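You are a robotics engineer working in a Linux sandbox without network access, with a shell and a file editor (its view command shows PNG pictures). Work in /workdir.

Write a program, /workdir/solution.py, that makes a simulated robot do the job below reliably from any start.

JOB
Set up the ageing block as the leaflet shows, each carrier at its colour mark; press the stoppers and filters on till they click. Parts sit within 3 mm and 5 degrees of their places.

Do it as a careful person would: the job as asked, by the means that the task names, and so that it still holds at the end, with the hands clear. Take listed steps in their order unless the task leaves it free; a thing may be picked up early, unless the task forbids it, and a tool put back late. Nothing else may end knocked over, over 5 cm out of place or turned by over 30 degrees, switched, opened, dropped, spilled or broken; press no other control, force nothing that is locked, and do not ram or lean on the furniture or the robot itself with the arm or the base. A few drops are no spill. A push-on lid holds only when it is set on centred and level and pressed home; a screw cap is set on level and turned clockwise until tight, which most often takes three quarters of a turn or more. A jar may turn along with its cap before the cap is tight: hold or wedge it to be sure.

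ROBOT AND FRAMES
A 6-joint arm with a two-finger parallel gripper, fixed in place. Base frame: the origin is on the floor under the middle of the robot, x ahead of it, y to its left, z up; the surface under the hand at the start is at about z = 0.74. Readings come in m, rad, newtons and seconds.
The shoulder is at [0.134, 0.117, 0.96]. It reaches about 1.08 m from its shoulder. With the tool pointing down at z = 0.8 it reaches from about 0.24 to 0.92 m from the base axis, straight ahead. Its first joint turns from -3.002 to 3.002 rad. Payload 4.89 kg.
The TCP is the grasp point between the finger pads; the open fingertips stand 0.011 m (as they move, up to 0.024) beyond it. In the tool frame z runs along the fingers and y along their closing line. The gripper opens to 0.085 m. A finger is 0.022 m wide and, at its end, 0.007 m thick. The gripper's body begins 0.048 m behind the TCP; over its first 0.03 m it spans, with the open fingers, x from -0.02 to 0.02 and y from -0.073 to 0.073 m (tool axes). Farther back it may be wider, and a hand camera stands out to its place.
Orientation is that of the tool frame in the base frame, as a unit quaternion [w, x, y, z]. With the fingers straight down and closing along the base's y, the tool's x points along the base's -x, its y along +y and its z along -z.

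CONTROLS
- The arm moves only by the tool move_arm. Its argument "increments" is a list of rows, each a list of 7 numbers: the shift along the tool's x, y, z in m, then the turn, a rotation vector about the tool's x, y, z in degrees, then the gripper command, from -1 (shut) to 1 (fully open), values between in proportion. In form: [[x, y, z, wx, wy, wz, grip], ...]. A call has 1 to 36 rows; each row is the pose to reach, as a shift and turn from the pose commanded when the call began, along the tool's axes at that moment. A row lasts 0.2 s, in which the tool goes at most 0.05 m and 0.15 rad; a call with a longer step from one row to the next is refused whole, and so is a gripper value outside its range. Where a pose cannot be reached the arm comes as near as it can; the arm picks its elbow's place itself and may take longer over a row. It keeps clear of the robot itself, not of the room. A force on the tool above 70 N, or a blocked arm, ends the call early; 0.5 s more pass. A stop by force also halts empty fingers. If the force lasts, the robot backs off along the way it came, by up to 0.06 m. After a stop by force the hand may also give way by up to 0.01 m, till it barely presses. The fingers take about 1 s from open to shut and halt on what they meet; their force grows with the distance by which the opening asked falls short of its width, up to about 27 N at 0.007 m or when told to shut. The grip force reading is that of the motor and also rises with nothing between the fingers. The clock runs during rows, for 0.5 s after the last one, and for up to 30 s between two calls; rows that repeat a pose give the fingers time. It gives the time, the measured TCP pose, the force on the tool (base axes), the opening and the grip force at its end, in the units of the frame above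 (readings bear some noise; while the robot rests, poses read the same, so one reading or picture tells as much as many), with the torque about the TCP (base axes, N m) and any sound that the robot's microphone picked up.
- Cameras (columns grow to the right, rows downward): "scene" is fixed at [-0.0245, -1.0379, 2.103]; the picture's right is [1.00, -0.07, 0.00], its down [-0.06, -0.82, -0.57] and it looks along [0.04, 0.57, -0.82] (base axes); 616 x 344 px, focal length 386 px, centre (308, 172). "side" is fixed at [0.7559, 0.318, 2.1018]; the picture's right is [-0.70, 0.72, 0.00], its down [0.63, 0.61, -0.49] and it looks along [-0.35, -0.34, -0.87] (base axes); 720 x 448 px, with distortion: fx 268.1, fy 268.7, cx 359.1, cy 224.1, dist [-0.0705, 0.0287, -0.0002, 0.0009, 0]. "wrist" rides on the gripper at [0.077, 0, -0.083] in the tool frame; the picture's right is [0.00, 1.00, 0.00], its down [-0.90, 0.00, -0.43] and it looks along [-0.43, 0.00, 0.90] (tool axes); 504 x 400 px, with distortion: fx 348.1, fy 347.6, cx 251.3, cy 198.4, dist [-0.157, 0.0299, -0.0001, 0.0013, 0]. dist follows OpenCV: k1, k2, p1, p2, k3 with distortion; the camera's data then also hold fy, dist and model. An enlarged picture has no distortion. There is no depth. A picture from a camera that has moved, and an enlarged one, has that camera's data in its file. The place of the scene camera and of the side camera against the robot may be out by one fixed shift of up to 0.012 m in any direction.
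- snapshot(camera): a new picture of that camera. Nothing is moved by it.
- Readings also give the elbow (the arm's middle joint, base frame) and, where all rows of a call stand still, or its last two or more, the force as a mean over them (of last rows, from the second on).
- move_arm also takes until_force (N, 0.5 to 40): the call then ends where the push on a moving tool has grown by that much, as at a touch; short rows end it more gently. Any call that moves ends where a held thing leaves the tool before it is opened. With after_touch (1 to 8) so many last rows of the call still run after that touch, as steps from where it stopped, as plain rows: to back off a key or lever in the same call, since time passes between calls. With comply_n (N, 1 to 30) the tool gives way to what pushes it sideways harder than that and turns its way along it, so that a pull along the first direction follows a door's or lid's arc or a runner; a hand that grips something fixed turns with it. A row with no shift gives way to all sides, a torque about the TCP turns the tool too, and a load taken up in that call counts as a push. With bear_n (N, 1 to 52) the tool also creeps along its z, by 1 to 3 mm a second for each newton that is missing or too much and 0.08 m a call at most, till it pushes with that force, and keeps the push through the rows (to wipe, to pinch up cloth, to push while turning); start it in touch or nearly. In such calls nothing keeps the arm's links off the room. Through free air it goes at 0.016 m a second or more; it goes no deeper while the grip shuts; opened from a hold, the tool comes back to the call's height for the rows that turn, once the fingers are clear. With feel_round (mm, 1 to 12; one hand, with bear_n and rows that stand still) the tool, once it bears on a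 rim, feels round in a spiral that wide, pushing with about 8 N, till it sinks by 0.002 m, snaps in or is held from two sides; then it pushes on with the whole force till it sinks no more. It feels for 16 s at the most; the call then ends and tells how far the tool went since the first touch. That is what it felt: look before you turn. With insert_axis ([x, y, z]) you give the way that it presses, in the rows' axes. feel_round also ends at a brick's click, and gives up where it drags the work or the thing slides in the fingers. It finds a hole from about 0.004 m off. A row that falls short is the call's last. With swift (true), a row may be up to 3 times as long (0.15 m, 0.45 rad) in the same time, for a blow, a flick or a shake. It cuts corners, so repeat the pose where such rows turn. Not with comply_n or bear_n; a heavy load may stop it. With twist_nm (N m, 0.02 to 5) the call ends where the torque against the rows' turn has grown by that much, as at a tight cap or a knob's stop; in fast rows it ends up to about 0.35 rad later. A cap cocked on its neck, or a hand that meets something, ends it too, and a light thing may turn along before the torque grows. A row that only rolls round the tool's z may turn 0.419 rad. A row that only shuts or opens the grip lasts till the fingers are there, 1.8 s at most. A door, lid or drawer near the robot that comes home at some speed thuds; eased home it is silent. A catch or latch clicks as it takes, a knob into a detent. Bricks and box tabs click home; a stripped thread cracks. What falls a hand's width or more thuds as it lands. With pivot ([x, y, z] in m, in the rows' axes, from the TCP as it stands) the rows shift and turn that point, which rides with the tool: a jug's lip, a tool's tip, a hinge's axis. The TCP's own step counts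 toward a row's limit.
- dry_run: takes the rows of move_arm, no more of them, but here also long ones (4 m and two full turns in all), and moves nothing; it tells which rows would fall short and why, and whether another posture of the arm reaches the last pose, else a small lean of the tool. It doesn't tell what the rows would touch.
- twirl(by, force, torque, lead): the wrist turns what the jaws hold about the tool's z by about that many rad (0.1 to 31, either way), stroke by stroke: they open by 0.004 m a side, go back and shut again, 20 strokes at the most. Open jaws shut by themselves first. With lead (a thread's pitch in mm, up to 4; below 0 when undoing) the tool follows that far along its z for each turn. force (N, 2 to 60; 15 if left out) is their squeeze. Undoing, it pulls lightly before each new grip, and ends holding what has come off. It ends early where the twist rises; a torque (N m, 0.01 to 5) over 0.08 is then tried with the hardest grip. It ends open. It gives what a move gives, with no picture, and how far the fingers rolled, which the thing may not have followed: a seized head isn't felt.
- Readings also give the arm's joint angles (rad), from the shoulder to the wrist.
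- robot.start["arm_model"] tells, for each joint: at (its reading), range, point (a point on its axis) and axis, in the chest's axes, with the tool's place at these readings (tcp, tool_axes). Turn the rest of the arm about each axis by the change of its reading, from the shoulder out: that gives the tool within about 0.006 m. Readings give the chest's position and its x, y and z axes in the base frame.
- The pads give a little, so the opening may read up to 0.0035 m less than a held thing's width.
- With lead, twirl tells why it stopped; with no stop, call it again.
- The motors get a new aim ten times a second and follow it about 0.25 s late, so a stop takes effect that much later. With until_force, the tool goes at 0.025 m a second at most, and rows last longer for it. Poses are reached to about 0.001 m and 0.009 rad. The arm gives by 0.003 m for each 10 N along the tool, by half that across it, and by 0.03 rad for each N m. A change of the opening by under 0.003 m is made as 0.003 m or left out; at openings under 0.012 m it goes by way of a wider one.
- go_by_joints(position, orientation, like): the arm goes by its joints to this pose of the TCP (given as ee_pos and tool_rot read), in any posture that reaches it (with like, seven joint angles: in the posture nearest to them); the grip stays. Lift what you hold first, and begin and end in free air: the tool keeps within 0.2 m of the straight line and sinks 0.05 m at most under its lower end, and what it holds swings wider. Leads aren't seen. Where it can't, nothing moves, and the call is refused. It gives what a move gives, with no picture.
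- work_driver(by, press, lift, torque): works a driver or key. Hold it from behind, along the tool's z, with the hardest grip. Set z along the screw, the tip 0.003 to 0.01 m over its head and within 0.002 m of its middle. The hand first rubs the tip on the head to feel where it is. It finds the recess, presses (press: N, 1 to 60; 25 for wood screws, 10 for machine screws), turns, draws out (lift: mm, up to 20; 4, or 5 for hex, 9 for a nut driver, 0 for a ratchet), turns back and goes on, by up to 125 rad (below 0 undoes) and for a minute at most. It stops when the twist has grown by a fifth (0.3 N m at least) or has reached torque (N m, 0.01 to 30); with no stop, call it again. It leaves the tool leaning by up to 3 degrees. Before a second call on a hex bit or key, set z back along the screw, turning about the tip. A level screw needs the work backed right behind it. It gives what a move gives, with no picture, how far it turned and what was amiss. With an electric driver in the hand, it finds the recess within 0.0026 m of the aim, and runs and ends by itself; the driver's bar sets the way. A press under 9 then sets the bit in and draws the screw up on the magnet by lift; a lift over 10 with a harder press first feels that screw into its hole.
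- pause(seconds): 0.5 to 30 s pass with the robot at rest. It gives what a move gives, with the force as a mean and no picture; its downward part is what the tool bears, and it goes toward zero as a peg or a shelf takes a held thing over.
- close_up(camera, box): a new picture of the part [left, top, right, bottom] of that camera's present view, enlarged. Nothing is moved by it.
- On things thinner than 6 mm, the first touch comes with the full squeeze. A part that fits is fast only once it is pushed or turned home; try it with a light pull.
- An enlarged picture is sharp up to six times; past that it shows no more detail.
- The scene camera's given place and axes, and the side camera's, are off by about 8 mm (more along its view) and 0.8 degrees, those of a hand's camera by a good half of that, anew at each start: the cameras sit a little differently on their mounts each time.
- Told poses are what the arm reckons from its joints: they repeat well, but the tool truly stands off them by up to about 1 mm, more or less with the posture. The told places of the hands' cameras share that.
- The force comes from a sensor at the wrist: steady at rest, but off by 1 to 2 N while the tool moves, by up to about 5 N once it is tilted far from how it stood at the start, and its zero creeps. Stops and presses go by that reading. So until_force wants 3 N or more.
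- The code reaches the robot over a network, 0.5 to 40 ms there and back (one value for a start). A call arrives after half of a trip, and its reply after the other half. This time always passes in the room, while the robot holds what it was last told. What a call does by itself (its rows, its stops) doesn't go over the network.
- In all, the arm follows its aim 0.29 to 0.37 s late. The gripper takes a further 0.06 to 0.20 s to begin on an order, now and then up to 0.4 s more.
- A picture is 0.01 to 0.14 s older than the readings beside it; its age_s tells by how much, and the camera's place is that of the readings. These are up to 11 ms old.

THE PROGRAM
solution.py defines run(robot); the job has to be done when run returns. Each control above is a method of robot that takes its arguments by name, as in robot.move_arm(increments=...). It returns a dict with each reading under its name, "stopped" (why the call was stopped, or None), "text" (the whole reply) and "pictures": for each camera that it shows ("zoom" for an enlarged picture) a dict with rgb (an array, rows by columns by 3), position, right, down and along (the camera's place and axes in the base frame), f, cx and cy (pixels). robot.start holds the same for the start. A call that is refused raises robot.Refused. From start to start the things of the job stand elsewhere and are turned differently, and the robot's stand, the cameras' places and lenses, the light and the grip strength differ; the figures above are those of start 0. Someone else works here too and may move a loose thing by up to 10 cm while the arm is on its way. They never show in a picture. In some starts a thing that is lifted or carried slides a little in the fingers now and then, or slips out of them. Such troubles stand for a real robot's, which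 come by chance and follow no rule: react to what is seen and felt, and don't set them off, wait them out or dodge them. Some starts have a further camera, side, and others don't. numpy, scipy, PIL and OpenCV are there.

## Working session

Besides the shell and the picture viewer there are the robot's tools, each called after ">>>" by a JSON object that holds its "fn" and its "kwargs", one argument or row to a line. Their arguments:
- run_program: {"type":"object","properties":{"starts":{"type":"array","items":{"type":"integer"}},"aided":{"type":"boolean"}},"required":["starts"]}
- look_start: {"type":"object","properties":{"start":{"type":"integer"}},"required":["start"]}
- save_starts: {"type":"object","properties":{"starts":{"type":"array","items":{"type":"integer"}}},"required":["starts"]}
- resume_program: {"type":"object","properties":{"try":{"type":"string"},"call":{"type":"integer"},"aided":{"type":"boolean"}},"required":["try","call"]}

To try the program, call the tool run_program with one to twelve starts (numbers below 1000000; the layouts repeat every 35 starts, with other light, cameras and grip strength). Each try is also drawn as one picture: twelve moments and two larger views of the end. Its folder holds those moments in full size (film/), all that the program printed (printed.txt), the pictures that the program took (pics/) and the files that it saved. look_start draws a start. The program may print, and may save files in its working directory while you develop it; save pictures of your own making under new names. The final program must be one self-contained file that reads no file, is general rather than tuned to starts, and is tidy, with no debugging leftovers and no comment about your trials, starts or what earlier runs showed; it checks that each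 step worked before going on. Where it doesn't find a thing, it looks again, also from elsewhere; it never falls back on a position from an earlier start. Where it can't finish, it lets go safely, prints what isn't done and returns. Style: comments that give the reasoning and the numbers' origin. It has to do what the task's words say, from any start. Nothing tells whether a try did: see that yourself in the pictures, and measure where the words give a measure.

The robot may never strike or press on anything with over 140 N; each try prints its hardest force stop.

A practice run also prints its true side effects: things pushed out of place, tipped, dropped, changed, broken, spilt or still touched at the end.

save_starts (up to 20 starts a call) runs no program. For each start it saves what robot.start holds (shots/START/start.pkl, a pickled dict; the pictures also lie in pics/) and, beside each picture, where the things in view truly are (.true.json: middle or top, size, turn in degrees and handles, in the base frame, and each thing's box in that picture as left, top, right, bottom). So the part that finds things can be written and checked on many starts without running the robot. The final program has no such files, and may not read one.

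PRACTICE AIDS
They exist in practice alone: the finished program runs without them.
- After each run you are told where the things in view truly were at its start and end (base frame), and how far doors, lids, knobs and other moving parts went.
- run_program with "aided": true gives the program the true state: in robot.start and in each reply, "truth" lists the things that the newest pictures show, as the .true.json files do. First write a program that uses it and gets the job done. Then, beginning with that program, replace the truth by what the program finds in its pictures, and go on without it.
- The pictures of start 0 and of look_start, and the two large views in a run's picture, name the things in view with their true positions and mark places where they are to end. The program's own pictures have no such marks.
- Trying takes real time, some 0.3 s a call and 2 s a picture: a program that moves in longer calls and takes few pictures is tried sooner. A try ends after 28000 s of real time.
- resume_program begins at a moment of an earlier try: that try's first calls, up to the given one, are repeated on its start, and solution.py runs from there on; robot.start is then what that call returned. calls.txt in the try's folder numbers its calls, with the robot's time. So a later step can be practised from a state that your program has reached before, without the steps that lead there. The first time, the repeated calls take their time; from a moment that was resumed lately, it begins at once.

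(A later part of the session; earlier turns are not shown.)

```bash
cd /workdir && cat src/c_picture.py src/d_shapes.py
```

```text
# ---------------------------------------------------------------- pictures

class Picture:
    """A wrist picture without distortion, with its camera's pose and the fingers masked."""

    def __init__(self, data, tool, opening, errors):
        self.rgb = np.ascontiguousarray(data["rgb"])
        self.height, self.width = self.rgb.shape[:2]
        self.f = data["f"]
        # The given centre counts from the picture's corner; indices count from a pixel's middle.
        self.centre = np.array([data["cx"], data["cy"]]) - 0.5
        if "dist" in data:
            lens = np.array([[self.f, 0, self.centre[0]], [0, data["fy"], self.centre[1]], [0, 0, 1]])
            plain = np.array([[self.f, 0, self.centre[0]], [0, self.f, self.centre[1]], [0, 0, 1]])
            maps = cv2.initUndistortRectifyMap(lens, np.asarray(data["dist"], float), None, plain,
                                               (self.width, self.height), cv2.CV_32FC1)
            self.rgb = cv2.remap(self.rgb, *maps, cv2.INTER_CUBIC, borderMode=cv2.BORDER_REPLICATE)
        axes = np.column_stack([data["right"], data["down"], data["along"]])
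        self.tool, self.told = tool, Pose(data["position"], Rotation.from_matrix(axes).as_matrix())
        self.camera = self.corrected(errors)
        self.open = np.pad(np.ones((self.height - 4, self.width - 4), bool), 2)
        for low, high in finger_boxes(opening):
            self.cover(strayed(tool, errors[6:])(grid(*zip(low - 0.001, high + 0.001))))

    def corrected(self, errors):
        """The camera's pose for these errors: its shift and turn on the mount, then the joints' zeros."""
        return strayed(self.tool, errors[6:]) * self.tool.inverse() * self.told * Pose(errors[:3], turn(errors[3:6]))

    def cover(self, corners):
        """Leaves out what lies behind the convex thing with these corners."""
        mask = np.zeros(self.open.shape, np.uint8)
        cv2.fillConvexPoly(mask, cv2.convexHull(np.clip(self.project(corners), -9999, 9999).astype(np.int32)), 1)
        self.leave_out(mask)

    def strike_out(self, lines):
        """Leaves out these lines (each an array of points) and 0.0012 m on both sides of them."""
        mask = np.zeros(self.open.shape, np.uint8)
        for line in lines:
            if ((line - self.camera.at) @ self.camera.axis > 0.03).all():
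                pixels = np.clip(np.round(self.project(line)), -9999, 9999).astype(np.int32)
                cv2.polylines(mask, [pixels], False, 1, max(int(0.0024 * self.scale(line.mean(0))), 3))
        self.leave_out(mask)

    def leave_out(self, mask):
        self.open &= mask == 0
        self.edges.cache_clear()

    def project(self, points):
        local = (points - self.camera.at) @ self.camera.axes
        return local[..., :2] / np.maximum(local[..., 2:], 1e-3) * self.f + self.centre

    def scale(self, point):
        """Pixels per metre at the point."""
        return self.f / max((point - self.camera.at) @ self.camera.axes[:, 2], 0.02)

    def index(self, pixels):
        """Rows and columns; what falls outside lands on the masked border."""
        return (np.clip(pixels[..., 1] + 0.5, 0, self.height - 1).astype(np.intp),
                np.clip(pixels[..., 0] + 0.5, 0, self.width - 1).astype(np.intp))

    def shows(self, points):
        return self.open[self.index(self.project(points))]

    # Derived images are large, so only those used last are kept.
    @functools.lru_cache(8)
    def smooth(self, blur=1.0):
        return cv2.GaussianBlur(self.rgb.astype(np.float32), (0, 0), blur)

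    def colours(self, points):
        """The colours at those of the points that the picture shows."""
        index = self.index(self.project(points))
        return self.smooth()[index][self.open[index]]

    def slopes(self, blur):
        """The squares of the gradients as complex numbers, summed over the colours."""
        image = contrast(self.smooth(blur))
        return ((cv2.Sobel(image, -1, 1, 0) + 1j * cv2.Sobel(image, -1, 0, 1)) ** 2).sum(-1) / 64

    def grain(self):
        """The slope (grey levels a pixel) below which an edge can't be told from the grain."""
        power = np.abs(self.slopes(1.0))
        return float(np.clip(4.5 * np.sqrt(np.percentile(power[self.open] if self.open.any() else power, 30)), 1.2, 5))

    def sharp_edges(self):
        """Edge directions as complex numbers: twice the gradient's angle, length up to 1.

        The length saturates so that faint glass counts like a black hole."""
        field = self.slopes(1.0)
        # A shadow's soft edge is as steep in a blurred picture; only what a sharp one adds counts.
        power = np.maximum(np.sqrt(np.abs(field)) - np.sqrt(np.abs(self.slopes(3.5))), 0) ** 2
        floor = np.maximum((0.75 * self.grain) ** 2, 0.35 * cv2.dilate(power, np.ones((3, 3))))
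        return (field * power / (power + floor) / (0.75 * np.abs(field) + 1e-9)).astype(np.complex64)

    @functools.lru_cache(12)
    def edges(self, spread):
        """The edge directions widened by spread (pixels), for a coarse search."""
        sharp = self.sharp_edges * self.open
        soft = cv2.GaussianBlur(np.dstack([sharp.real, sharp.imag]), (0, 0), spread)
        field = (soft[..., 0] + 1j * soft[..., 1]) * float(np.hypot(1, spread / 1.5))
        return field / np.maximum(1, np.abs(field)) * self.open


def contrast(rgb):
    """Brightness and two colour differences; colour is weighted up, since shadows have none."""
    mix = np.array([[0.33, 0.9, -0.4], [0.34, -0.9, -0.4], [0.33, 0.0, 0.8]], np.float32)
    return rgb @ mix


def sample(image, pixels):
    """Bilinear samples at an (n, m, 2) array of pixels."""
    pixels = pixels.astype(np.float32)
    return cv2.remap(image, pixels[..., 0], pixels[..., 1], cv2.INTER_LINEAR, borderMode=cv2.BORDER_REPLICATE)


def trace(picture, points, tangents):
    """Outline points in a picture, with their unit normals there."""
    pixels = picture.project(points)
    along = unit(picture.project(points + 1e-4 * tangents) - pixels)
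    return pixels, np.stack([-along[..., 1], along[..., 0]], -1)


def agreement(picture, points, tangents, spread):
    """From -1 to 1 for each outline point: how well an edge of the picture runs along there."""
    pixels, normals = trace(picture, points, tangents)
    return (picture.edges(spread)[picture.index(pixels)] * (normals[..., 0] - 1j * normals[..., 1]) ** 2).real


def nearest_edges(picture, pixels, normals, reach):
    """For each outline point the offset (pixels) of the likeliest edge across it, and a weight."""
    steps = np.arange(-np.ceil(reach) - 2, np.ceil(reach) + 2.1, 0.5)
    line = pixels[:, None] + steps[None, :, None] * normals[:, None]
    along = np.stack([normals[:, 1], -normals[:, 0]], -1)[:, None]
    rows = [contrast(sample(picture.smooth(0.8), line + k * along)) for k in (-1.5, 0, 1.5)]
    mean = sum(rows) / 3
    slope = norm(mean[:, 2:] - mean[:, :-2])
    askew = norm(rows[2] - rows[0])[:, 1:-1] / 3
    middle, before, after = slope[:, 1:-1], slope[:, :-2], slope[:, 2:]
    peak = (middle >= before) & (middle > after) & (askew[:, 1:-1] < 0.6 * middle)
    peak &= picture.open[picture.index(line[:, 2:-2])]
    strength = peak * middle ** 2 / (middle ** 2 + (1.5 * picture.grain) ** 2)
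    best = (strength * middle ** 0.25 * np.exp(-(steps[2:-2] / reach) ** 2)).argmax(1)
    pick = np.arange(len(pixels)), best
    bow = np.minimum(before[pick] - 2 * middle[pick] + after[pick], -1e-6)
    return steps[2:-2][best] + np.clip(0.25 * (before[pick] - after[pick]) / bow, -0.25, 0.25), strength[pick]


def fit_outline(outline, leeway, pictures, reaches, noise=0.0004):
    """Fits parameters so that an outline falls on the pictures' edges (Gauss-Newton).

    outline(x, picture) gives points, tangents and which are in sight; x starts at 0 and is held
    there with the deviations in leeway. reaches (m) say how far edges are sought in each round.
    Returns x, its deviations and the share of the outline that lies on edges in each picture."""
    leeway = np.asarray(leeway, float)
    x, free = np.zeros(len(leeway)), np.flatnonzero(leeway)
    deviation, shares = leeway.copy(), np.zeros(len(pictures))
    for reach in reaches:
        slopes, offsets, weights, widths = [], [], [], []
        for k, picture in enumerate(pictures):
            points, tangents, seen = outline(x, picture)
            seen = seen & picture.shows(points)
            shares[k] = 0
            if seen.sum() < 8:
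                continue
            pixels, normals = trace(picture, points[seen], tangents[seen])
            scale = picture.scale(points[seen].mean(0))
            width = max(reach * scale, 1.5)
            offset, weight = nearest_edges(picture, pixels, normals, width)
            shares[k] = np.mean(weight * (np.abs(offset) < max(0.0006 * scale, 1.2)))
            slope = np.empty((len(pixels), len(free)))
            for column, j in enumerate(free):
                moved = outline(x + 1e-5 * (np.arange(len(x)) == j), picture)[0]
                slope[:, column] = ((picture.project(moved[seen]) - pixels) * normals).sum(1) / 1e-5
            spread = np.hypot(noise * scale, 0.7)
            slopes.append(slope / spread), offsets.append(offset / spread)
            weights.append(weight), widths.append(np.full(len(offset), 0.35 * width / spread))
        if not slopes:
            break
        slope, offset, weight, width = map(np.concatenate, (slopes, offsets, weights, widths))
        step, prior = np.zeros(len(free)), leeway[free] ** -2.0
        for loosen in (3, 2, 1, 1, 1):
            robust = weight / (1 + ((offset - slope @ step) / (loosen * width)) ** 2) ** 2
            normal = slope.T @ (slope * robust[:, None]) + np.diag(prior)
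            step = np.linalg.solve(normal, slope.T @ (robust * offset) - prior * x[free])
        x[free] += step
        deviation[free] = np.sqrt(np.diag(np.linalg.inv(normal)))
    return x, deviation, shares


def circle(centre, radius, count):
    """Points and tangents of a level circle."""
    turns = np.linspace(0, 2 * np.pi, 2 * count + 1)[1::2]
    return np.asarray(centre) + radius * level(turns), level(turns + np.pi / 2)


def polyline(corners, step):
    """Points and tangents along straight stretches, short of their corners."""
    points, tangents = [], []
    for a, b in zip(np.array(corners[:-1], float), np.array(corners[1:], float)):
        count = max(int(round(norm(b - a) / step)), 1)
        points.append(a + (b - a) * ((np.arange(count) + 0.5) / count)[:, None])
        tangents.append(np.tile(unit(b - a), (count, 1)))
    return np.vstack(points), np.vstack(tangents)


def rectangle(x0, x1, y0, y1, z, step):
    return polyline([(x0, y0, z), (x1, y0, z), (x1, y1, z), (x0, y1, z), (x0, y0, z)], step)


def joined(curves):
    return tuple(np.concatenate(column) for column in zip(*curves))


# ---------------------------------------------------------------- the things' shapes
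# All sizes were measured on enlarged pictures of the parts.

class Fixture:
    """The block or a board: boxes to keep clear of, and the outline of its level top."""

    def __init__(self, name, top, boxes, holes):
        self.name, self.top, self.holes = name, top, np.array(holes)
        self.boxes = [np.array(box) for box in boxes]
        (x0, y0, _), (x1, y1, _) = self.boxes[0]
        self.points, self.tangents = joined(
            [rectangle(x0, x1, y0, y1, 0, 0.005)]
            + [circle((x, 0, 0), radius, max(int(2200 * radius), 12)) for x, radius in holes])
        # Every edge that it has, as lines of points.
        self.lines = [circle((x, 0, 0), radius, 24)[0][np.arange(25) % 24] for x, radius in holes]
        for box in self.boxes:
            corners = grid(*box.T)
            self.lines += [corners[[a, b]] for a, b in itertools.combinations(range(8), 2) if a ^ b in (1, 2, 4)]

    def outline(self, pose):
        return pose(self.points), self.tangents @ pose.axes.T, np.ones(len(self.points), bool)


# A fixture's origin is the middle of its top, x along its holes, with the small hole at +x.
BLOCK = Fixture("ageing block", 0.797,
                [((-0.115, -0.03, -0.057), (0.115, 0.03, 0)), ((-0.13, -0.055, -0.057), (0.13, 0.055, -0.045))],
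                [(-0.082, 0.0168), (-0.022, 0.0168), (0.038, 0.0168), (0.090, 0.0031)])
TUBE_BOARD = Fixture("tube board", 0.778,
                     [((-0.1, -0.025, -0.03), (0.1, 0.025, 0)), ((-0.105, -0.13, -0.038), (0.105, 0.04, -0.03))],
                     [(-0.07, 0.017), (0.0, 0.017), (0.07, 0.017)])
CARRIER_BOARD = Fixture("carrier board", 0.778,
                        [((-0.125, -0.02, -0.03), (0.125, 0.02, 0)), ((-0.13, -0.13, -0.038), (0.13, 0.04, -0.03))],
                        [(-0.10, 0.0125), (-0.03, 0.0125), (0.04, 0.0125), (0.105, 0.0031)])
BOARD = 0.008


class Kind:
    """A part that is round about its z axis; z points up when it sits in the block.

    solids: stacked cylinders (from z, to z, radius). rims: circles that show (z, radius).
    rests: how it can rest on a level top (tilt in degrees, height of its middle).
    leans: the same where one end is on something else.
    handles: the heights on its axis at which the fingers may take it, the best first.
    seat: how high its middle sits over the block's top. sink: how far it slides in to get there.
    sure: the least score of match() in close views that shows it to be there.
    cone: the two circles of a pointed end. plates: flat pieces that it carries.
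    coloured: the stretches that have its colour (like solids), if not all of it has.
    soft: a hard grip would squash it. glass: it can be seen through. clicks: it snaps home."""

    def __init__(self, name, solids, rims, rests=(), handles=(), seat=0.0, sink=0.0, sure=0.0,
                 leans=(), cone=None, plates=None, coloured=None, soft=False, glass=False, clicks=False):
        self.name, self.solids, self.handles = name, np.array(solids), handles
        self.rests, self.leans = list(rests), list(leans)
        self.seat, self.sink, self.sure, self.soft, self.glass, self.clicks = seat, sink, sure, soft, glass, clicks
        self.half = self.solids[:, 1].max()
        self.radius = self.solids[:, 2].max()
        self.plates, self.circles = plates, rims
        self.rims = joined([circle(UP, 0, 0)] + [circle((0, 0, z), r, int(np.clip(2400 * r, 12, 36))) for z, r in rims])
        # The side lines, as height, radius and slope; where they lie depends on the line of sight.
        self.sides = np.array([(z, r, 0) for low, high, r in solids if high - low > 0.005
                               for z in span(low + 0.0015, high - 0.0015, max(0.002, (high - low) / 24))])
        if cone is not None:
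            (z, r), (dz, dr) = cone[0], np.subtract(cone[1], cone[0])
            self.sides = np.vstack([self.sides, [(z + k * dz, r + k * dr, dr / dz) for k in span(0.1, 0.9, 0.16)]])
        coloured = solids if coloured is None else coloured
        self.inner = np.vstack([circle((0, 0, z), 0.7 * r, 6)[0] for low, high, r in coloured
                                for z in span(low + 0.0015, high - 0.0015, 0.012)])
        beside = [circle((0, 0, z), r + 0.005, 12)[0] for low, high, r in coloured for z in span(low, high, 0.012)]
        beyond = [circle((0, 0, z), r, 6)[0] for low, high, r in coloured for z in (low - 0.005, high + 0.005)]
        self.outer = np.vstack(beside + beyond)

    def outline(self, pose, camera):
        """Points and tangents of the edges, and which of them the part leaves in sight."""
        eye = pose.inverse()(camera)
        toward, far = np.arctan2(eye[1], eye[0]), np.hypot(eye[0], eye[1])
        # The rims are turned toward the camera, so that the part's own spin doesn't count.
        spin = np.column_stack([level(toward), level(toward + np.pi / 2), UP])
        curves = [(self.rims[0] @ spin.T, self.rims[1] @ spin.T)]
        z, r, slope = self.sides.T
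        for sign in (-1, 1):
            out = level(toward + sign * np.arccos(np.clip((r + slope * (eye[2] - z)) / max(far, 1e-6), -1, 1)))
            curves.append((r[:, None] * out + z[:, None] * UP, unit(UP + slope[:, None] * out)))
        if self.plates is not None:
            curves.append(self.plates.edges(eye))
        points, tangents = joined(curves)
        seen = ~self.hides(points, eye)
        if self.plates is not None:
            seen &= ~self.plates.hides(points, eye)
        if self.glass:
            # A tube's two ends show through the glass; the far side of its band only from above.
            seen |= (np.abs(points[:, 2]) > self.half - 0.001) | (unit(eye - self.half * UP)[2] > 0.6)
        # An edge that runs along the line of sight shows no direction.
        seen &= np.abs((unit(eye - points) * tangents).sum(1)) < 0.985
        return pose(points), tangents @ pose.axes.T, seen

    def surround(self, pose, camera):
        """Points inside the part's coloured stretches, and points that show just beside them."""
        eye = pose.inverse()(camera)
        beside = ~self.hides(self.outer + 0.2 * unit(self.outer - eye), eye, -0.0025)
        return pose(self.inner), pose(self.outer[beside])

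    def hides(self, points, eye, inset=0.0003):
        """Whether the lines from points to eye (both in the part's frame) pass through the part."""
        way = eye - points
        rise = np.where(np.abs(way[:, 2]) < 1e-9, 1e-9, way[:, 2])
        closest = -(points[:, :2] * way[:, :2]).sum(1) / np.maximum((way[:, :2] ** 2).sum(1), 1e-12)
        hidden = np.zeros(len(points), bool)
        for low, high, radius in self.solids:
            a, b = (low + inset - points[:, 2]) / rise, (high - inset - points[:, 2]) / rise
            first, last = np.maximum(np.minimum(a, b), 0), np.minimum(np.maximum(a, b), 1)
            at = np.clip(closest, first, last)
            hidden |= (first < last) & (norm(points[:, :2] + at[:, None] * way[:, :2]) < radius - inset)
        return hidden

    def spheres(self):
        """Centres and radii of spheres that about fill the part."""
        return np.array([(0, 0, z, r) for low, high, r in self.solids
                         for z in span(min(low + r, (low + high) / 2), max(high - r, (low + high) / 2), 0.012)])


class Specimens:
    """The two dumb-bell strips on a carrier, down to their necks; they are 0.002 m thick."""

    SIDE, HEIGHTS, HALF_WIDTHS = 0.007, (-0.039, -0.0205, -0.0105, 0.0035), (0.003, 0.003, 0.007, 0.007)

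    def __init__(self, step):
        half = list(zip(self.HALF_WIDTHS, self.HEIGHTS))
        line = [(-x, z) for x, z in half] + half[::-1]
        self.points, self.tangents = joined([polyline([(x, y, z) for x, z in line], step)
                                             for y in (-self.SIDE, self.SIDE)])

    def edges(self, eye):
        """Points and tangents of their outlines: where a narrow face shows, that is its far edge."""
        way, across = eye - self.points, np.array([0, 1.0, 0])
        shows = np.sign((np.cross(self.tangents, across) * way).sum(1))
        return self.points - 0.001 * np.outer(np.sign(way[:, 1]) * shows, across), self.tangents

    def hides(self, points, eye):
        way, hidden = eye - points, np.zeros(len(points), bool)
        for y in (-self.SIDE, self.SIDE):
            share = (y - points[:, 1]) / np.where(np.abs(way[:, 1]) < 1e-9, 1e-9, way[:, 1])
            x, _, z = (points + share[:, None] * way).T
            hidden |= ((share > 0) & (np.abs(y - points[:, 1]) > 0.002)
                       & (np.abs(x) < np.interp(z, self.HEIGHTS, self.HALF_WIDTHS, right=0)))
        return hidden


THERMOMETER = Kind("thermometer",
                   solids=[(-0.0435, -0.0405, 0.001), (-0.0405, 0.0315, 0.0023), (0.0315, 0.0435, 0.0145)],
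                   rims=[(-0.0435, 0.0007), (0.0315, 0.0143), (0.0433, 0.0143)],
                   cone=[(-0.0435, 0.0007), (-0.0405, 0.0023)],
                   rests=[(81, 0.009)], leans=[(75, 0.005), (87, 0.0125)], handles=[0.0375],
                   seat=-0.001, sink=0.045, sure=0.39)
TUBE = Kind("tube", solids=[(-0.055, 0.055, 0.016)],
            rims=[(-0.0545, 0.0156), (0.046, 0.0161), (0.051, 0.0161), (0.0552, 0.016)],
            rests=[(0, 0.055), (90, 0.016)], leans=[(40, 0.052), (52, 0.046), (64, 0.038), (77, 0.028)],
            handles=[0.040, 0.022, 0.0, -0.022, -0.040], seat=0.010, sink=0.045, sure=0.68, glass=True)
CARRIER = Kind("carrier", solids=[(-0.075, -0.072, 0.012), (-0.072, 0.075, 0.004)],
               rims=[(-0.072, 0.012), (0.047, 0.004), (0.061, 0.004), (0.0753, 0.003)],
               rests=[(0, 0.075), (93, 0.009)], handles=[0.060, 0.045, 0.028], seat=0.034, sink=0.107, sure=0.7,
               plates=Specimens(0.0025), coloured=[(-0.035, 0.003, 0.009), (0.047, 0.061, 0.004)])
# The stretches of a carrier that show above its stopper, and through the tube below it.
WAIST = Kind("specimens", solids=[(-0.030, 0.014, 0.004)], rims=[], plates=Specimens(0.0012))
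STEM = Kind("stem", solids=[(0.046, 0.075, 0.004)], rims=CARRIER.circles[1:])
STOPPER = Kind("stopper", solids=[(-0.014, 0.0, 0.0128), (0.0, 0.014, 0.018)],
               rims=[(-0.014, 0.0065), (-0.014, 0.0109), (-0.011, 0.0127), (0.0, 0.018), (0.014, 0.018),
                     (0.014, 0.0046)],
               rests=[(0, 0.014), (70, 0.016), (90, 0.018), (180, 0.014)], handles=[0.007],
               seat=0.066, sink=0.057, sure=0.68, soft=True, clicks=True)
FILTER = Kind("filter", solids=[(-0.012, 0.002, 0.008), (0.002, 0.012, 0.012)],
              rims=[(-0.012, 0.0045), (-0.012, 0.0079), (0.0022, 0.0119), (0.0118, 0.0118), (0.0126, 0.0096)],
              rests=[(0, 0.012), (74, 0.011), (90, 0.012), (180, 0.012)], handles=[0.007, -0.005],
              seat=0.109, sink=0.013, sure=0.9, clicks=True)


def tilted(tilt, yaw):
    """Axes whose z leans by tilt (degrees) toward yaw (rad)."""
    return turn(yaw * UP) @ turn([0, np.radians(tilt), 0])


class Part:
    """A loose part; its pose is None while it is held or lost. past: the poses from which it was taken."""

    def __init__(self, kind, pose=None):
        self.kind, self.pose = kind, pose
        self.hue, self.score, self.placed, self.past = None, 0.0, False, []

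    def __str__(self):
        return self.kind.name

    @property
    def certainty(self):
        """Its match at the last close look, as a share of the least that shows it to be there."""
        return 0.0 if self.pose is None else self.score / self.kind.sure

    def gaps(self, points):
        """About how far the points are from the part."""
        spheres = self.kind.spheres()
        return (norm(points[:, None] - self.pose(spheres[:, :3])) - spheres[:, 3]).min(1)


class Socket:
    """A hole in the block, the hue of its mark and the parts that sit there, by kind."""

    def __init__(self, name, x):
        self.name, self.x = name, x
        self.hue, self.parts = None, {}

    def seat(self, block, kind):
        return Pose(block([self.x, 0, kind.seat]), block.axes)
```

```bash
cd /workdir && cat src/g_survey.py src/h_clutter.py
```

```text
# ---------------------------------------------------------------- maps of level planes

class Chart:
    """A level grid over the bench, onto which pictures are laid."""

    def __init__(self, middle, yaw, size, cell):
        self.cell = cell
        self.shape = tuple(int(length / cell) for length in size)
        self.axes = turn(yaw * UP)
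        self.yaw = yaw
        self.corner = np.asarray(middle) * (1, 1, 0) - self.axes[:, :2] @ (np.array(self.shape) * cell / 2)

    def points(self, z, cells=None):
        cells = np.moveaxis(np.indices(self.shape), 0, -1) if cells is None else np.asarray(cells)
        return self.corner + z * UP + self.cell * cells @ self.axes[:, :2].T

    def cells(self, points):
        return (points - self.corner) @ self.axes[:, :2] / self.cell

    def pixels(self, picture, z):
        """Where each cell lies in the picture, by the plane's homography."""
        plane = np.column_stack([self.cell * self.axes[:, :2], self.corner + z * UP - picture.camera.at])
        across, down, depth = (picture.camera.axes.T @ plane).astype(np.float32)
        i, j = np.arange(self.shape[0], dtype=np.float32)[:, None], np.arange(self.shape[1], dtype=np.float32)
        far = np.maximum(depth[0] * i + depth[1] * j + depth[2], 1e-3)
        return np.stack([(row[0] * i + row[1] * j + row[2]) / far * np.float32(picture.f) + np.float32(middle)
                         for row, middle in zip((across, down), picture.centre)], -1)

    def edges(self, pictures, z):
        """The pictures' mean edge directions, as they would run if they lay at height z."""
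        total, count = np.zeros(self.shape, np.complex64), np.zeros(self.shape, np.float32)
        for picture in pictures:
            pixels = self.pixels(picture, z)
            rows, columns = picture.index(pixels)
            i, j = np.nonzero(picture.open[rows, columns][:-1, :-1])
            field = picture.edges(1.2)[rows[i, j], columns[i, j]]
            slope = np.sqrt(field)
            first, second = pixels[i + 1, j] - pixels[i, j], pixels[i, j + 1] - pixels[i, j]
            laid = (slope.real * first[:, 0] + slope.imag * first[:, 1]
                    + 1j * (slope.real * second[:, 0] + slope.imag * second[:, 1])) ** 2
            # Near views are sharper and count more.
            weight = np.minimum(np.abs(first[:, 0] * second[:, 1] - first[:, 1] * second[:, 0])
                                / (self.cell * 900) ** 2, 1)
            total[i, j] += weight * laid / (np.abs(laid) + 1e-9) * np.abs(field)
            count[i, j] += weight
        return total / np.maximum(count, 0.15)

    def colours(self, pictures, z):
        """The pictures' mean log colour at height z, and which cells they show."""
        total, count = np.zeros((*self.shape, 3), np.float32), np.zeros(self.shape, np.float32)
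        for picture in pictures:
            pixels = self.pixels(picture, z)
            shown = picture.open[picture.index(pixels)]
            total += np.log(sample(picture.smooth(), pixels) + 8) * shown[..., None]
            count += shown
        return total / np.maximum(count, 1)[..., None], count > 0

    def peaks(self, field, most):
        cells = np.argwhere((field == ndimage.maximum_filter(field, int(0.025 / self.cell))) & (field > 0))
        return cells[np.argsort(-field[tuple(cells.T)])[:most]]

    def scan(self, field, points, tangents, yaws, most):
        """The best places of a level outline in a field of edges: (score, point, yaw) for each."""
        spectrum = fft.fft2(field)
        best, best_yaw = np.full(self.shape, -1.0, np.float32), np.zeros(self.shape)
        for yaw in yaws:
            axes = turn((yaw - self.yaw) * UP)
            cells = np.round(points @ axes[:2].T / self.cell).astype(int)
            along = tangents @ axes[:2].T
            stencil = np.zeros(self.shape, np.complex64)
            np.add.at(stencil, tuple(cells.T), -(along[:, 0] + 1j * along[:, 1]) ** 2 / len(points))
            score = fft.ifft2(spectrum * np.conj(fft.fft2(stencil))).real
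            best_yaw[score > best] = yaw
            best = np.maximum(best, score)
        return [(best[tuple(cell)], self.points(0, cell), best_yaw[tuple(cell)]) for cell in self.peaks(best + 1, most)]


def scan_fixture(fixture, chart, pictures, yaws=np.radians(np.arange(0, 360, 4))):
    """The likeliest pose of a fixture on the chart, and its score."""
    field = chart.edges(pictures, fixture.top)
    score, at, yaw = chart.scan(field, fixture.points, fixture.tangents, yaws, 1)[0]
    return Pose(at + fixture.top * UP, turn(yaw * UP)), score


def fit_fixture(fixture, pose, pictures, reaches=(0.005, 0.003, 0.0015, 0.001), height=0.001):
    x, _, shares = fit_outline(lambda x, picture: fixture.outline(pose.nudged(x)),
                               [0.005, 0.005, height, 0, 0, 0.05], pictures, reaches)
    return pose.nudged(x), shares


def bench_chart(world):
    """A chart of all that the arm can reach on both sides of the block."""
    middle = bearing(world.fixtures[BLOCK].at)
    return Chart(SHOULDER + 0.70 * level(middle), middle, (0.9, 1.44), 0.002)


def bench_colour(world, pictures):
    """The usual log colour round the block; it takes the camera's cast and the light out of others."""
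    block = world.fixtures[BLOCK]
    chart = Chart(block.at - 0.05 * level(bearing(block.at)), bearing(block.at), (0.3, 0.7), 0.005)
    colour, shown = chart.colours(pictures, BENCH)
    return np.median(colour[shown], 0)


def find_boards(world, pictures):
    """Adds the two boards to the world, by the holes in their racks."""
    chart = bench_chart(world)
    for board in (TUBE_BOARD, CARRIER_BOARD):
        pose, _ = scan_fixture(board, chart, pictures, np.radians(np.arange(0, 360, 3)))
        pose, shares = fit_fixture(board, pose, pictures)
        # A rack looks much the same when turned round; the edge of its board tells the front.
        (x0, y0, _), (x1, y1, z) = board.boxes[1]
        points, tangents = rectangle(x0, x1, y0, y1, z, 0.005)
        ways = [pose, pose * Pose(np.zeros(3), turn(np.pi * UP))]
        pose = max(ways, key=lambda way: sum(agreement(picture, way(points), tangents @ way.axes.T, 1.5).sum()
                                             for picture in pictures))
        if shares.max() > 0.55:
            world.fixtures[board] = pose


# ---------------------------------------------------------------- first look round

def overlook(arm, yaw, radius, height, lean):
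    """A picture from above the bench, with the camera at this radius and height."""
    axes = hand_axes(yaw, lean)
    arm.travel(Pose(SHOULDER * (1, 1, 0) + radius * level(yaw) + height * UP - axes @ LENS, axes))
    return arm.snapshot()


def find_block(arm):
    """Pans along the bench from high up till the block shows."""
    first, best = bearing(arm.pose.at), (None, 0)
    for off in (0, -30, 30, -60, 60, -90, 90, -120, 120):
        yaw = np.clip(first + np.radians(off), -2.0, 2.0)
        picture = overlook(arm, yaw, 0.48, 1.30, 12)
        chart = Chart(SHOULDER + 0.72 * level(yaw), yaw, (0.8, 1.0), 0.0025)
        pose, _ = scan_fixture(BLOCK, chart, [picture])
        pose, shares = fit_fixture(BLOCK, pose, [picture], height=0.012)
        score = shares[0] * picture.shows(pose(BLOCK.points)).mean()
        best = max(best, (pose, score), key=lambda found: found[1])
        if score > 0.75:
            break
    if best[1] < 0.5:
        raise Trouble("the ageing block is not to be seen")
    return Pose(best[0].at * (1, 1, 0) + BLOCK.top * UP, best[0].axes)


def views_round(arm, block):
    """Tool poses that show the block from all round, from near and far, with the hand kept high."""
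    views = [view for view in arm.viewpoints(block.at, span(0.26, 0.46, 0.04), (12, 25, 38, 50))
             if arm.lowest(inverse(view[0].at, view[0].axes)[0][None])[0] > CRUISE]
    wishes = ((-80, 25, 0.26), (-40, 50, 0.46), (-40, 25, 0.26), (0, 25, 0.46), (0, 12, 0.26),
              (0, 50, 0.34), (40, 50, 0.46), (40, 25, 0.26), (80, 25, 0.26), (80, 38, 0.46))
    for yaw, slant, distance in wishes if views else ():
        wanted = hand_axes(bearing(block.at) + np.radians(yaw), slant)
        yield min(views, key=lambda view: angle(view[1], wanted[:, 2]) + 0.4 * angle(view[0].axes[:, 1], wanted[:, 1])
                  + 200 * abs(norm(view[0](LENS) - block.at) - distance))[0]


def calibrate(arm, block):
    """Finds the errors of the camera's mount and of the joints. Returns the block's pose and the pictures.

    An error of the mount turns with the hand, while one of a joint or of the block doesn't, so views
    from many sides tell them apart; near and far views tell a shift from a turn."""
    pictures, traced = [], []
    for pose in views_round(arm, block):
        arm.travel(pose)
        picture = arm.close_up(block(grid((-0.13, 0.13), (-0.055, 0.04), (-0.045, 0))), 0.012)
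        yaws = np.arctan2(block.axes[1, 0], block.axes[0, 0]) + np.radians(span(-6, 6, 2))
        seen, _ = scan_fixture(BLOCK, Chart(block.at, 0, (0.4, 0.4), 0.0015), [picture], yaws)
        seen, shares = fit_fixture(BLOCK, seen, [picture], height=0.012)
        if shares[0] > 0.5 and norm(seen.at - block.at) < 0.05:
            pictures.append(picture), traced.append(picture.project(seen(BLOCK.points[::8])))
    if len(pictures) < 4:
        raise Trouble("the block can't be made out from near by")

    def seen_as(x, picture):
        """The block's pose as the picture would have it, for a step of the block and the errors in x."""
        return picture.camera * picture.corrected(x[6:]).inverse() * block.nudged(x[:6])

    # The block's height is known. The mount is off by some 5 mm (more along its view) and half a degree,
    # and each joint by what moves the tool 1 mm; the first and last turn bench and hand as wholes.
    leeway = np.array([0.02, 0.02, 0.0005, 1e-5, 1e-5, 0.1, 0.005, 0.005, 0.012, 0.01, 0.01, 0.01,
                       1e-5, 0.0015, 0.002, 0.004, 0.004, 1e-5])
    rough = least_squares(lambda x: np.concatenate(
        [x / leeway] + [(picture.project(seen_as(x, picture)(BLOCK.points[::8])) - pixels).ravel()
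                        for picture, pixels in zip(pictures, traced)]), 0 * leeway, x_scale=leeway).x
    fine, _, shares = fit_outline(lambda x, picture: BLOCK.outline(seen_as(rough + x, picture)),
                                  leeway, pictures, (0.002, 0.001, 0.001))
    note("calibration", (rough + fine)[6:] * 1000, shares)
    if np.median(shares) < 0.5:
        raise Trouble("the views of the block don't agree")
    x = rough + fine
    arm.errors = x[6:]
    for picture in pictures:
        picture.camera = picture.corrected(arm.errors)
    return block.nudged(x[:6]), pictures


def survey(arm, middle, turned=0.0):
    """Two rows of overlapping pictures of the bench on both sides of the bearing middle."""
    far = [overlook(arm, middle + np.radians(off + turned), 0.66, 1.20, 7) for off in span(-42, 42, 10.5)[::-1]]
    near = [overlook(arm, middle + np.radians(off + turned), 0.44, 1.20, 1) for off in span(-42, 42, 14)]
    return far, near



# ---------------------------------------------------------------- what else is in the way

def disparities(left, right, count):
    """By how many pixels (up to count) each spot of the left image lies further left in the right one."""
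    matcher = cv2.StereoSGBM_create(0, count, 5, P1=300, P2=2400, uniquenessRatio=15, preFilterCap=31,
                                    speckleWindowSize=60, speckleRange=1, mode=cv2.STEREO_SGBM_MODE_HH4)
    # It is worked out in overlapping bands of rows, which takes a third of the memory.
    band, overlap = 85, 20
    pair = [np.pad(image, ((overlap, overlap), (count, 0), (0, 0)), "edge") for image in (left, right)]
    bands = [matcher.compute(*[image[top:top + band + 2 * overlap] for image in pair])[overlap:-overlap, count:]
             for top in range(0, len(left), band)]
    return np.vstack(bands) / 16


def stereo_points(left, right, nearest=0.13):
    """Points on surfaces with a pattern or an edge that both pictures show."""
    base = right.camera.at - left.camera.at
    along = left.camera.axis + right.camera.axis
    x = unit(base)
    z = unit(along - (along @ x) * x)
    axes = np.column_stack([x, np.cross(z, x), z])
    # Both pictures are laid onto one plane parallel to the line between them, at 0.7 of their size.
    f, size = 0.7 * left.f, np.array([440, 340])
    rays = (np.dstack([np.indices(size[::-1])[::-1].transpose(1, 2, 0) - size / 2, np.full(size[::-1], f)])
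            @ axes.T / f)
    count = 16 * int(f * norm(base) / nearest / 16 + 1)
    images, masks = [], []
    for picture in (left, right):
        pixels = picture.project(picture.camera.at + rays)
        masks.append(picture.open[picture.index(pixels)])
        images.append(sample(picture.smooth(0.8), pixels).astype(np.uint8))
    forth = disparities(*images, count)
    back = disparities(images[1][:, ::-1], images[0][:, ::-1], count)[:, ::-1]
    rows, columns = np.indices(forth.shape)
    match = np.clip(np.round(columns - forth).astype(int), 0, size[0] - 1)
    first = images[0].astype(np.float32)
    second = sample(images[1].astype(np.float32), np.dstack([columns - forth, rows]))
    # A match counts where the pattern across the picture is above the grain and alike in both.
    a, b = (cv2.Sobel(image, -1, 1, 0) / 8 for image in (first, second))
    mean = lambda v: cv2.blur(v.sum(-1), (7, 7))
    alike = 2 * mean(a * b) / (mean(a * a) + mean(b * b) + 0.1 * left.grain ** 2)
    whole = cv2.erode((masks[0] & masks[1][rows, match]).astype(np.uint8), np.ones((7, 7))) > 0
    good = whole & (forth > 8) & (np.abs(back[rows, match] - forth) < 1) & (alike > 0.7)
    depth = f * norm(base) / np.maximum(forth, 1)
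    # Near points are thinned out evenly, or a speck of false matches would pass for a surface.
    good &= (0.7549 * rows + 0.5698 * columns) % 1 < (depth / 0.38) ** 2
    return left.camera.at + rays[good] * depth[good, None]


def crowded(points):
    return points[cKDTree(points).query_ball_point(points, 0.012, return_length=True) > 25]


def stereo_cloud(rows):
    """Points above the bench, from neighbouring pictures in each row; lone ones are dropped."""
    points = np.vstack([stereo_points(a, b) for row in rows for a, b in zip(row, row[1:])])
    points = crowded(points[(points[:, 2] > BENCH + 0.016) & (norm(points[:, :2]) < 1.35)])
    # A repeated pattern gives specks in mid air; what truly stands higher than the parts is large.
    high = points[:, 2] > 0.92
    high[high] = cKDTree(points).query_ball_point(points[high], 0.035, return_length=True) < 120
    return points[~high]


def map_clutter(world, keep=True):
    """What the known things don't account for is taken as clutter; stereo smears edges by some 12 mm.

    With keep, their points are dropped for good, so that they leave no ghosts when they move."""
    rest = world.cloud[world.gaps(world.cloud, within=0.02) > 0.014]
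    world.set_clutter(crowded(rest))
    if keep:
        world.cloud = rest
```

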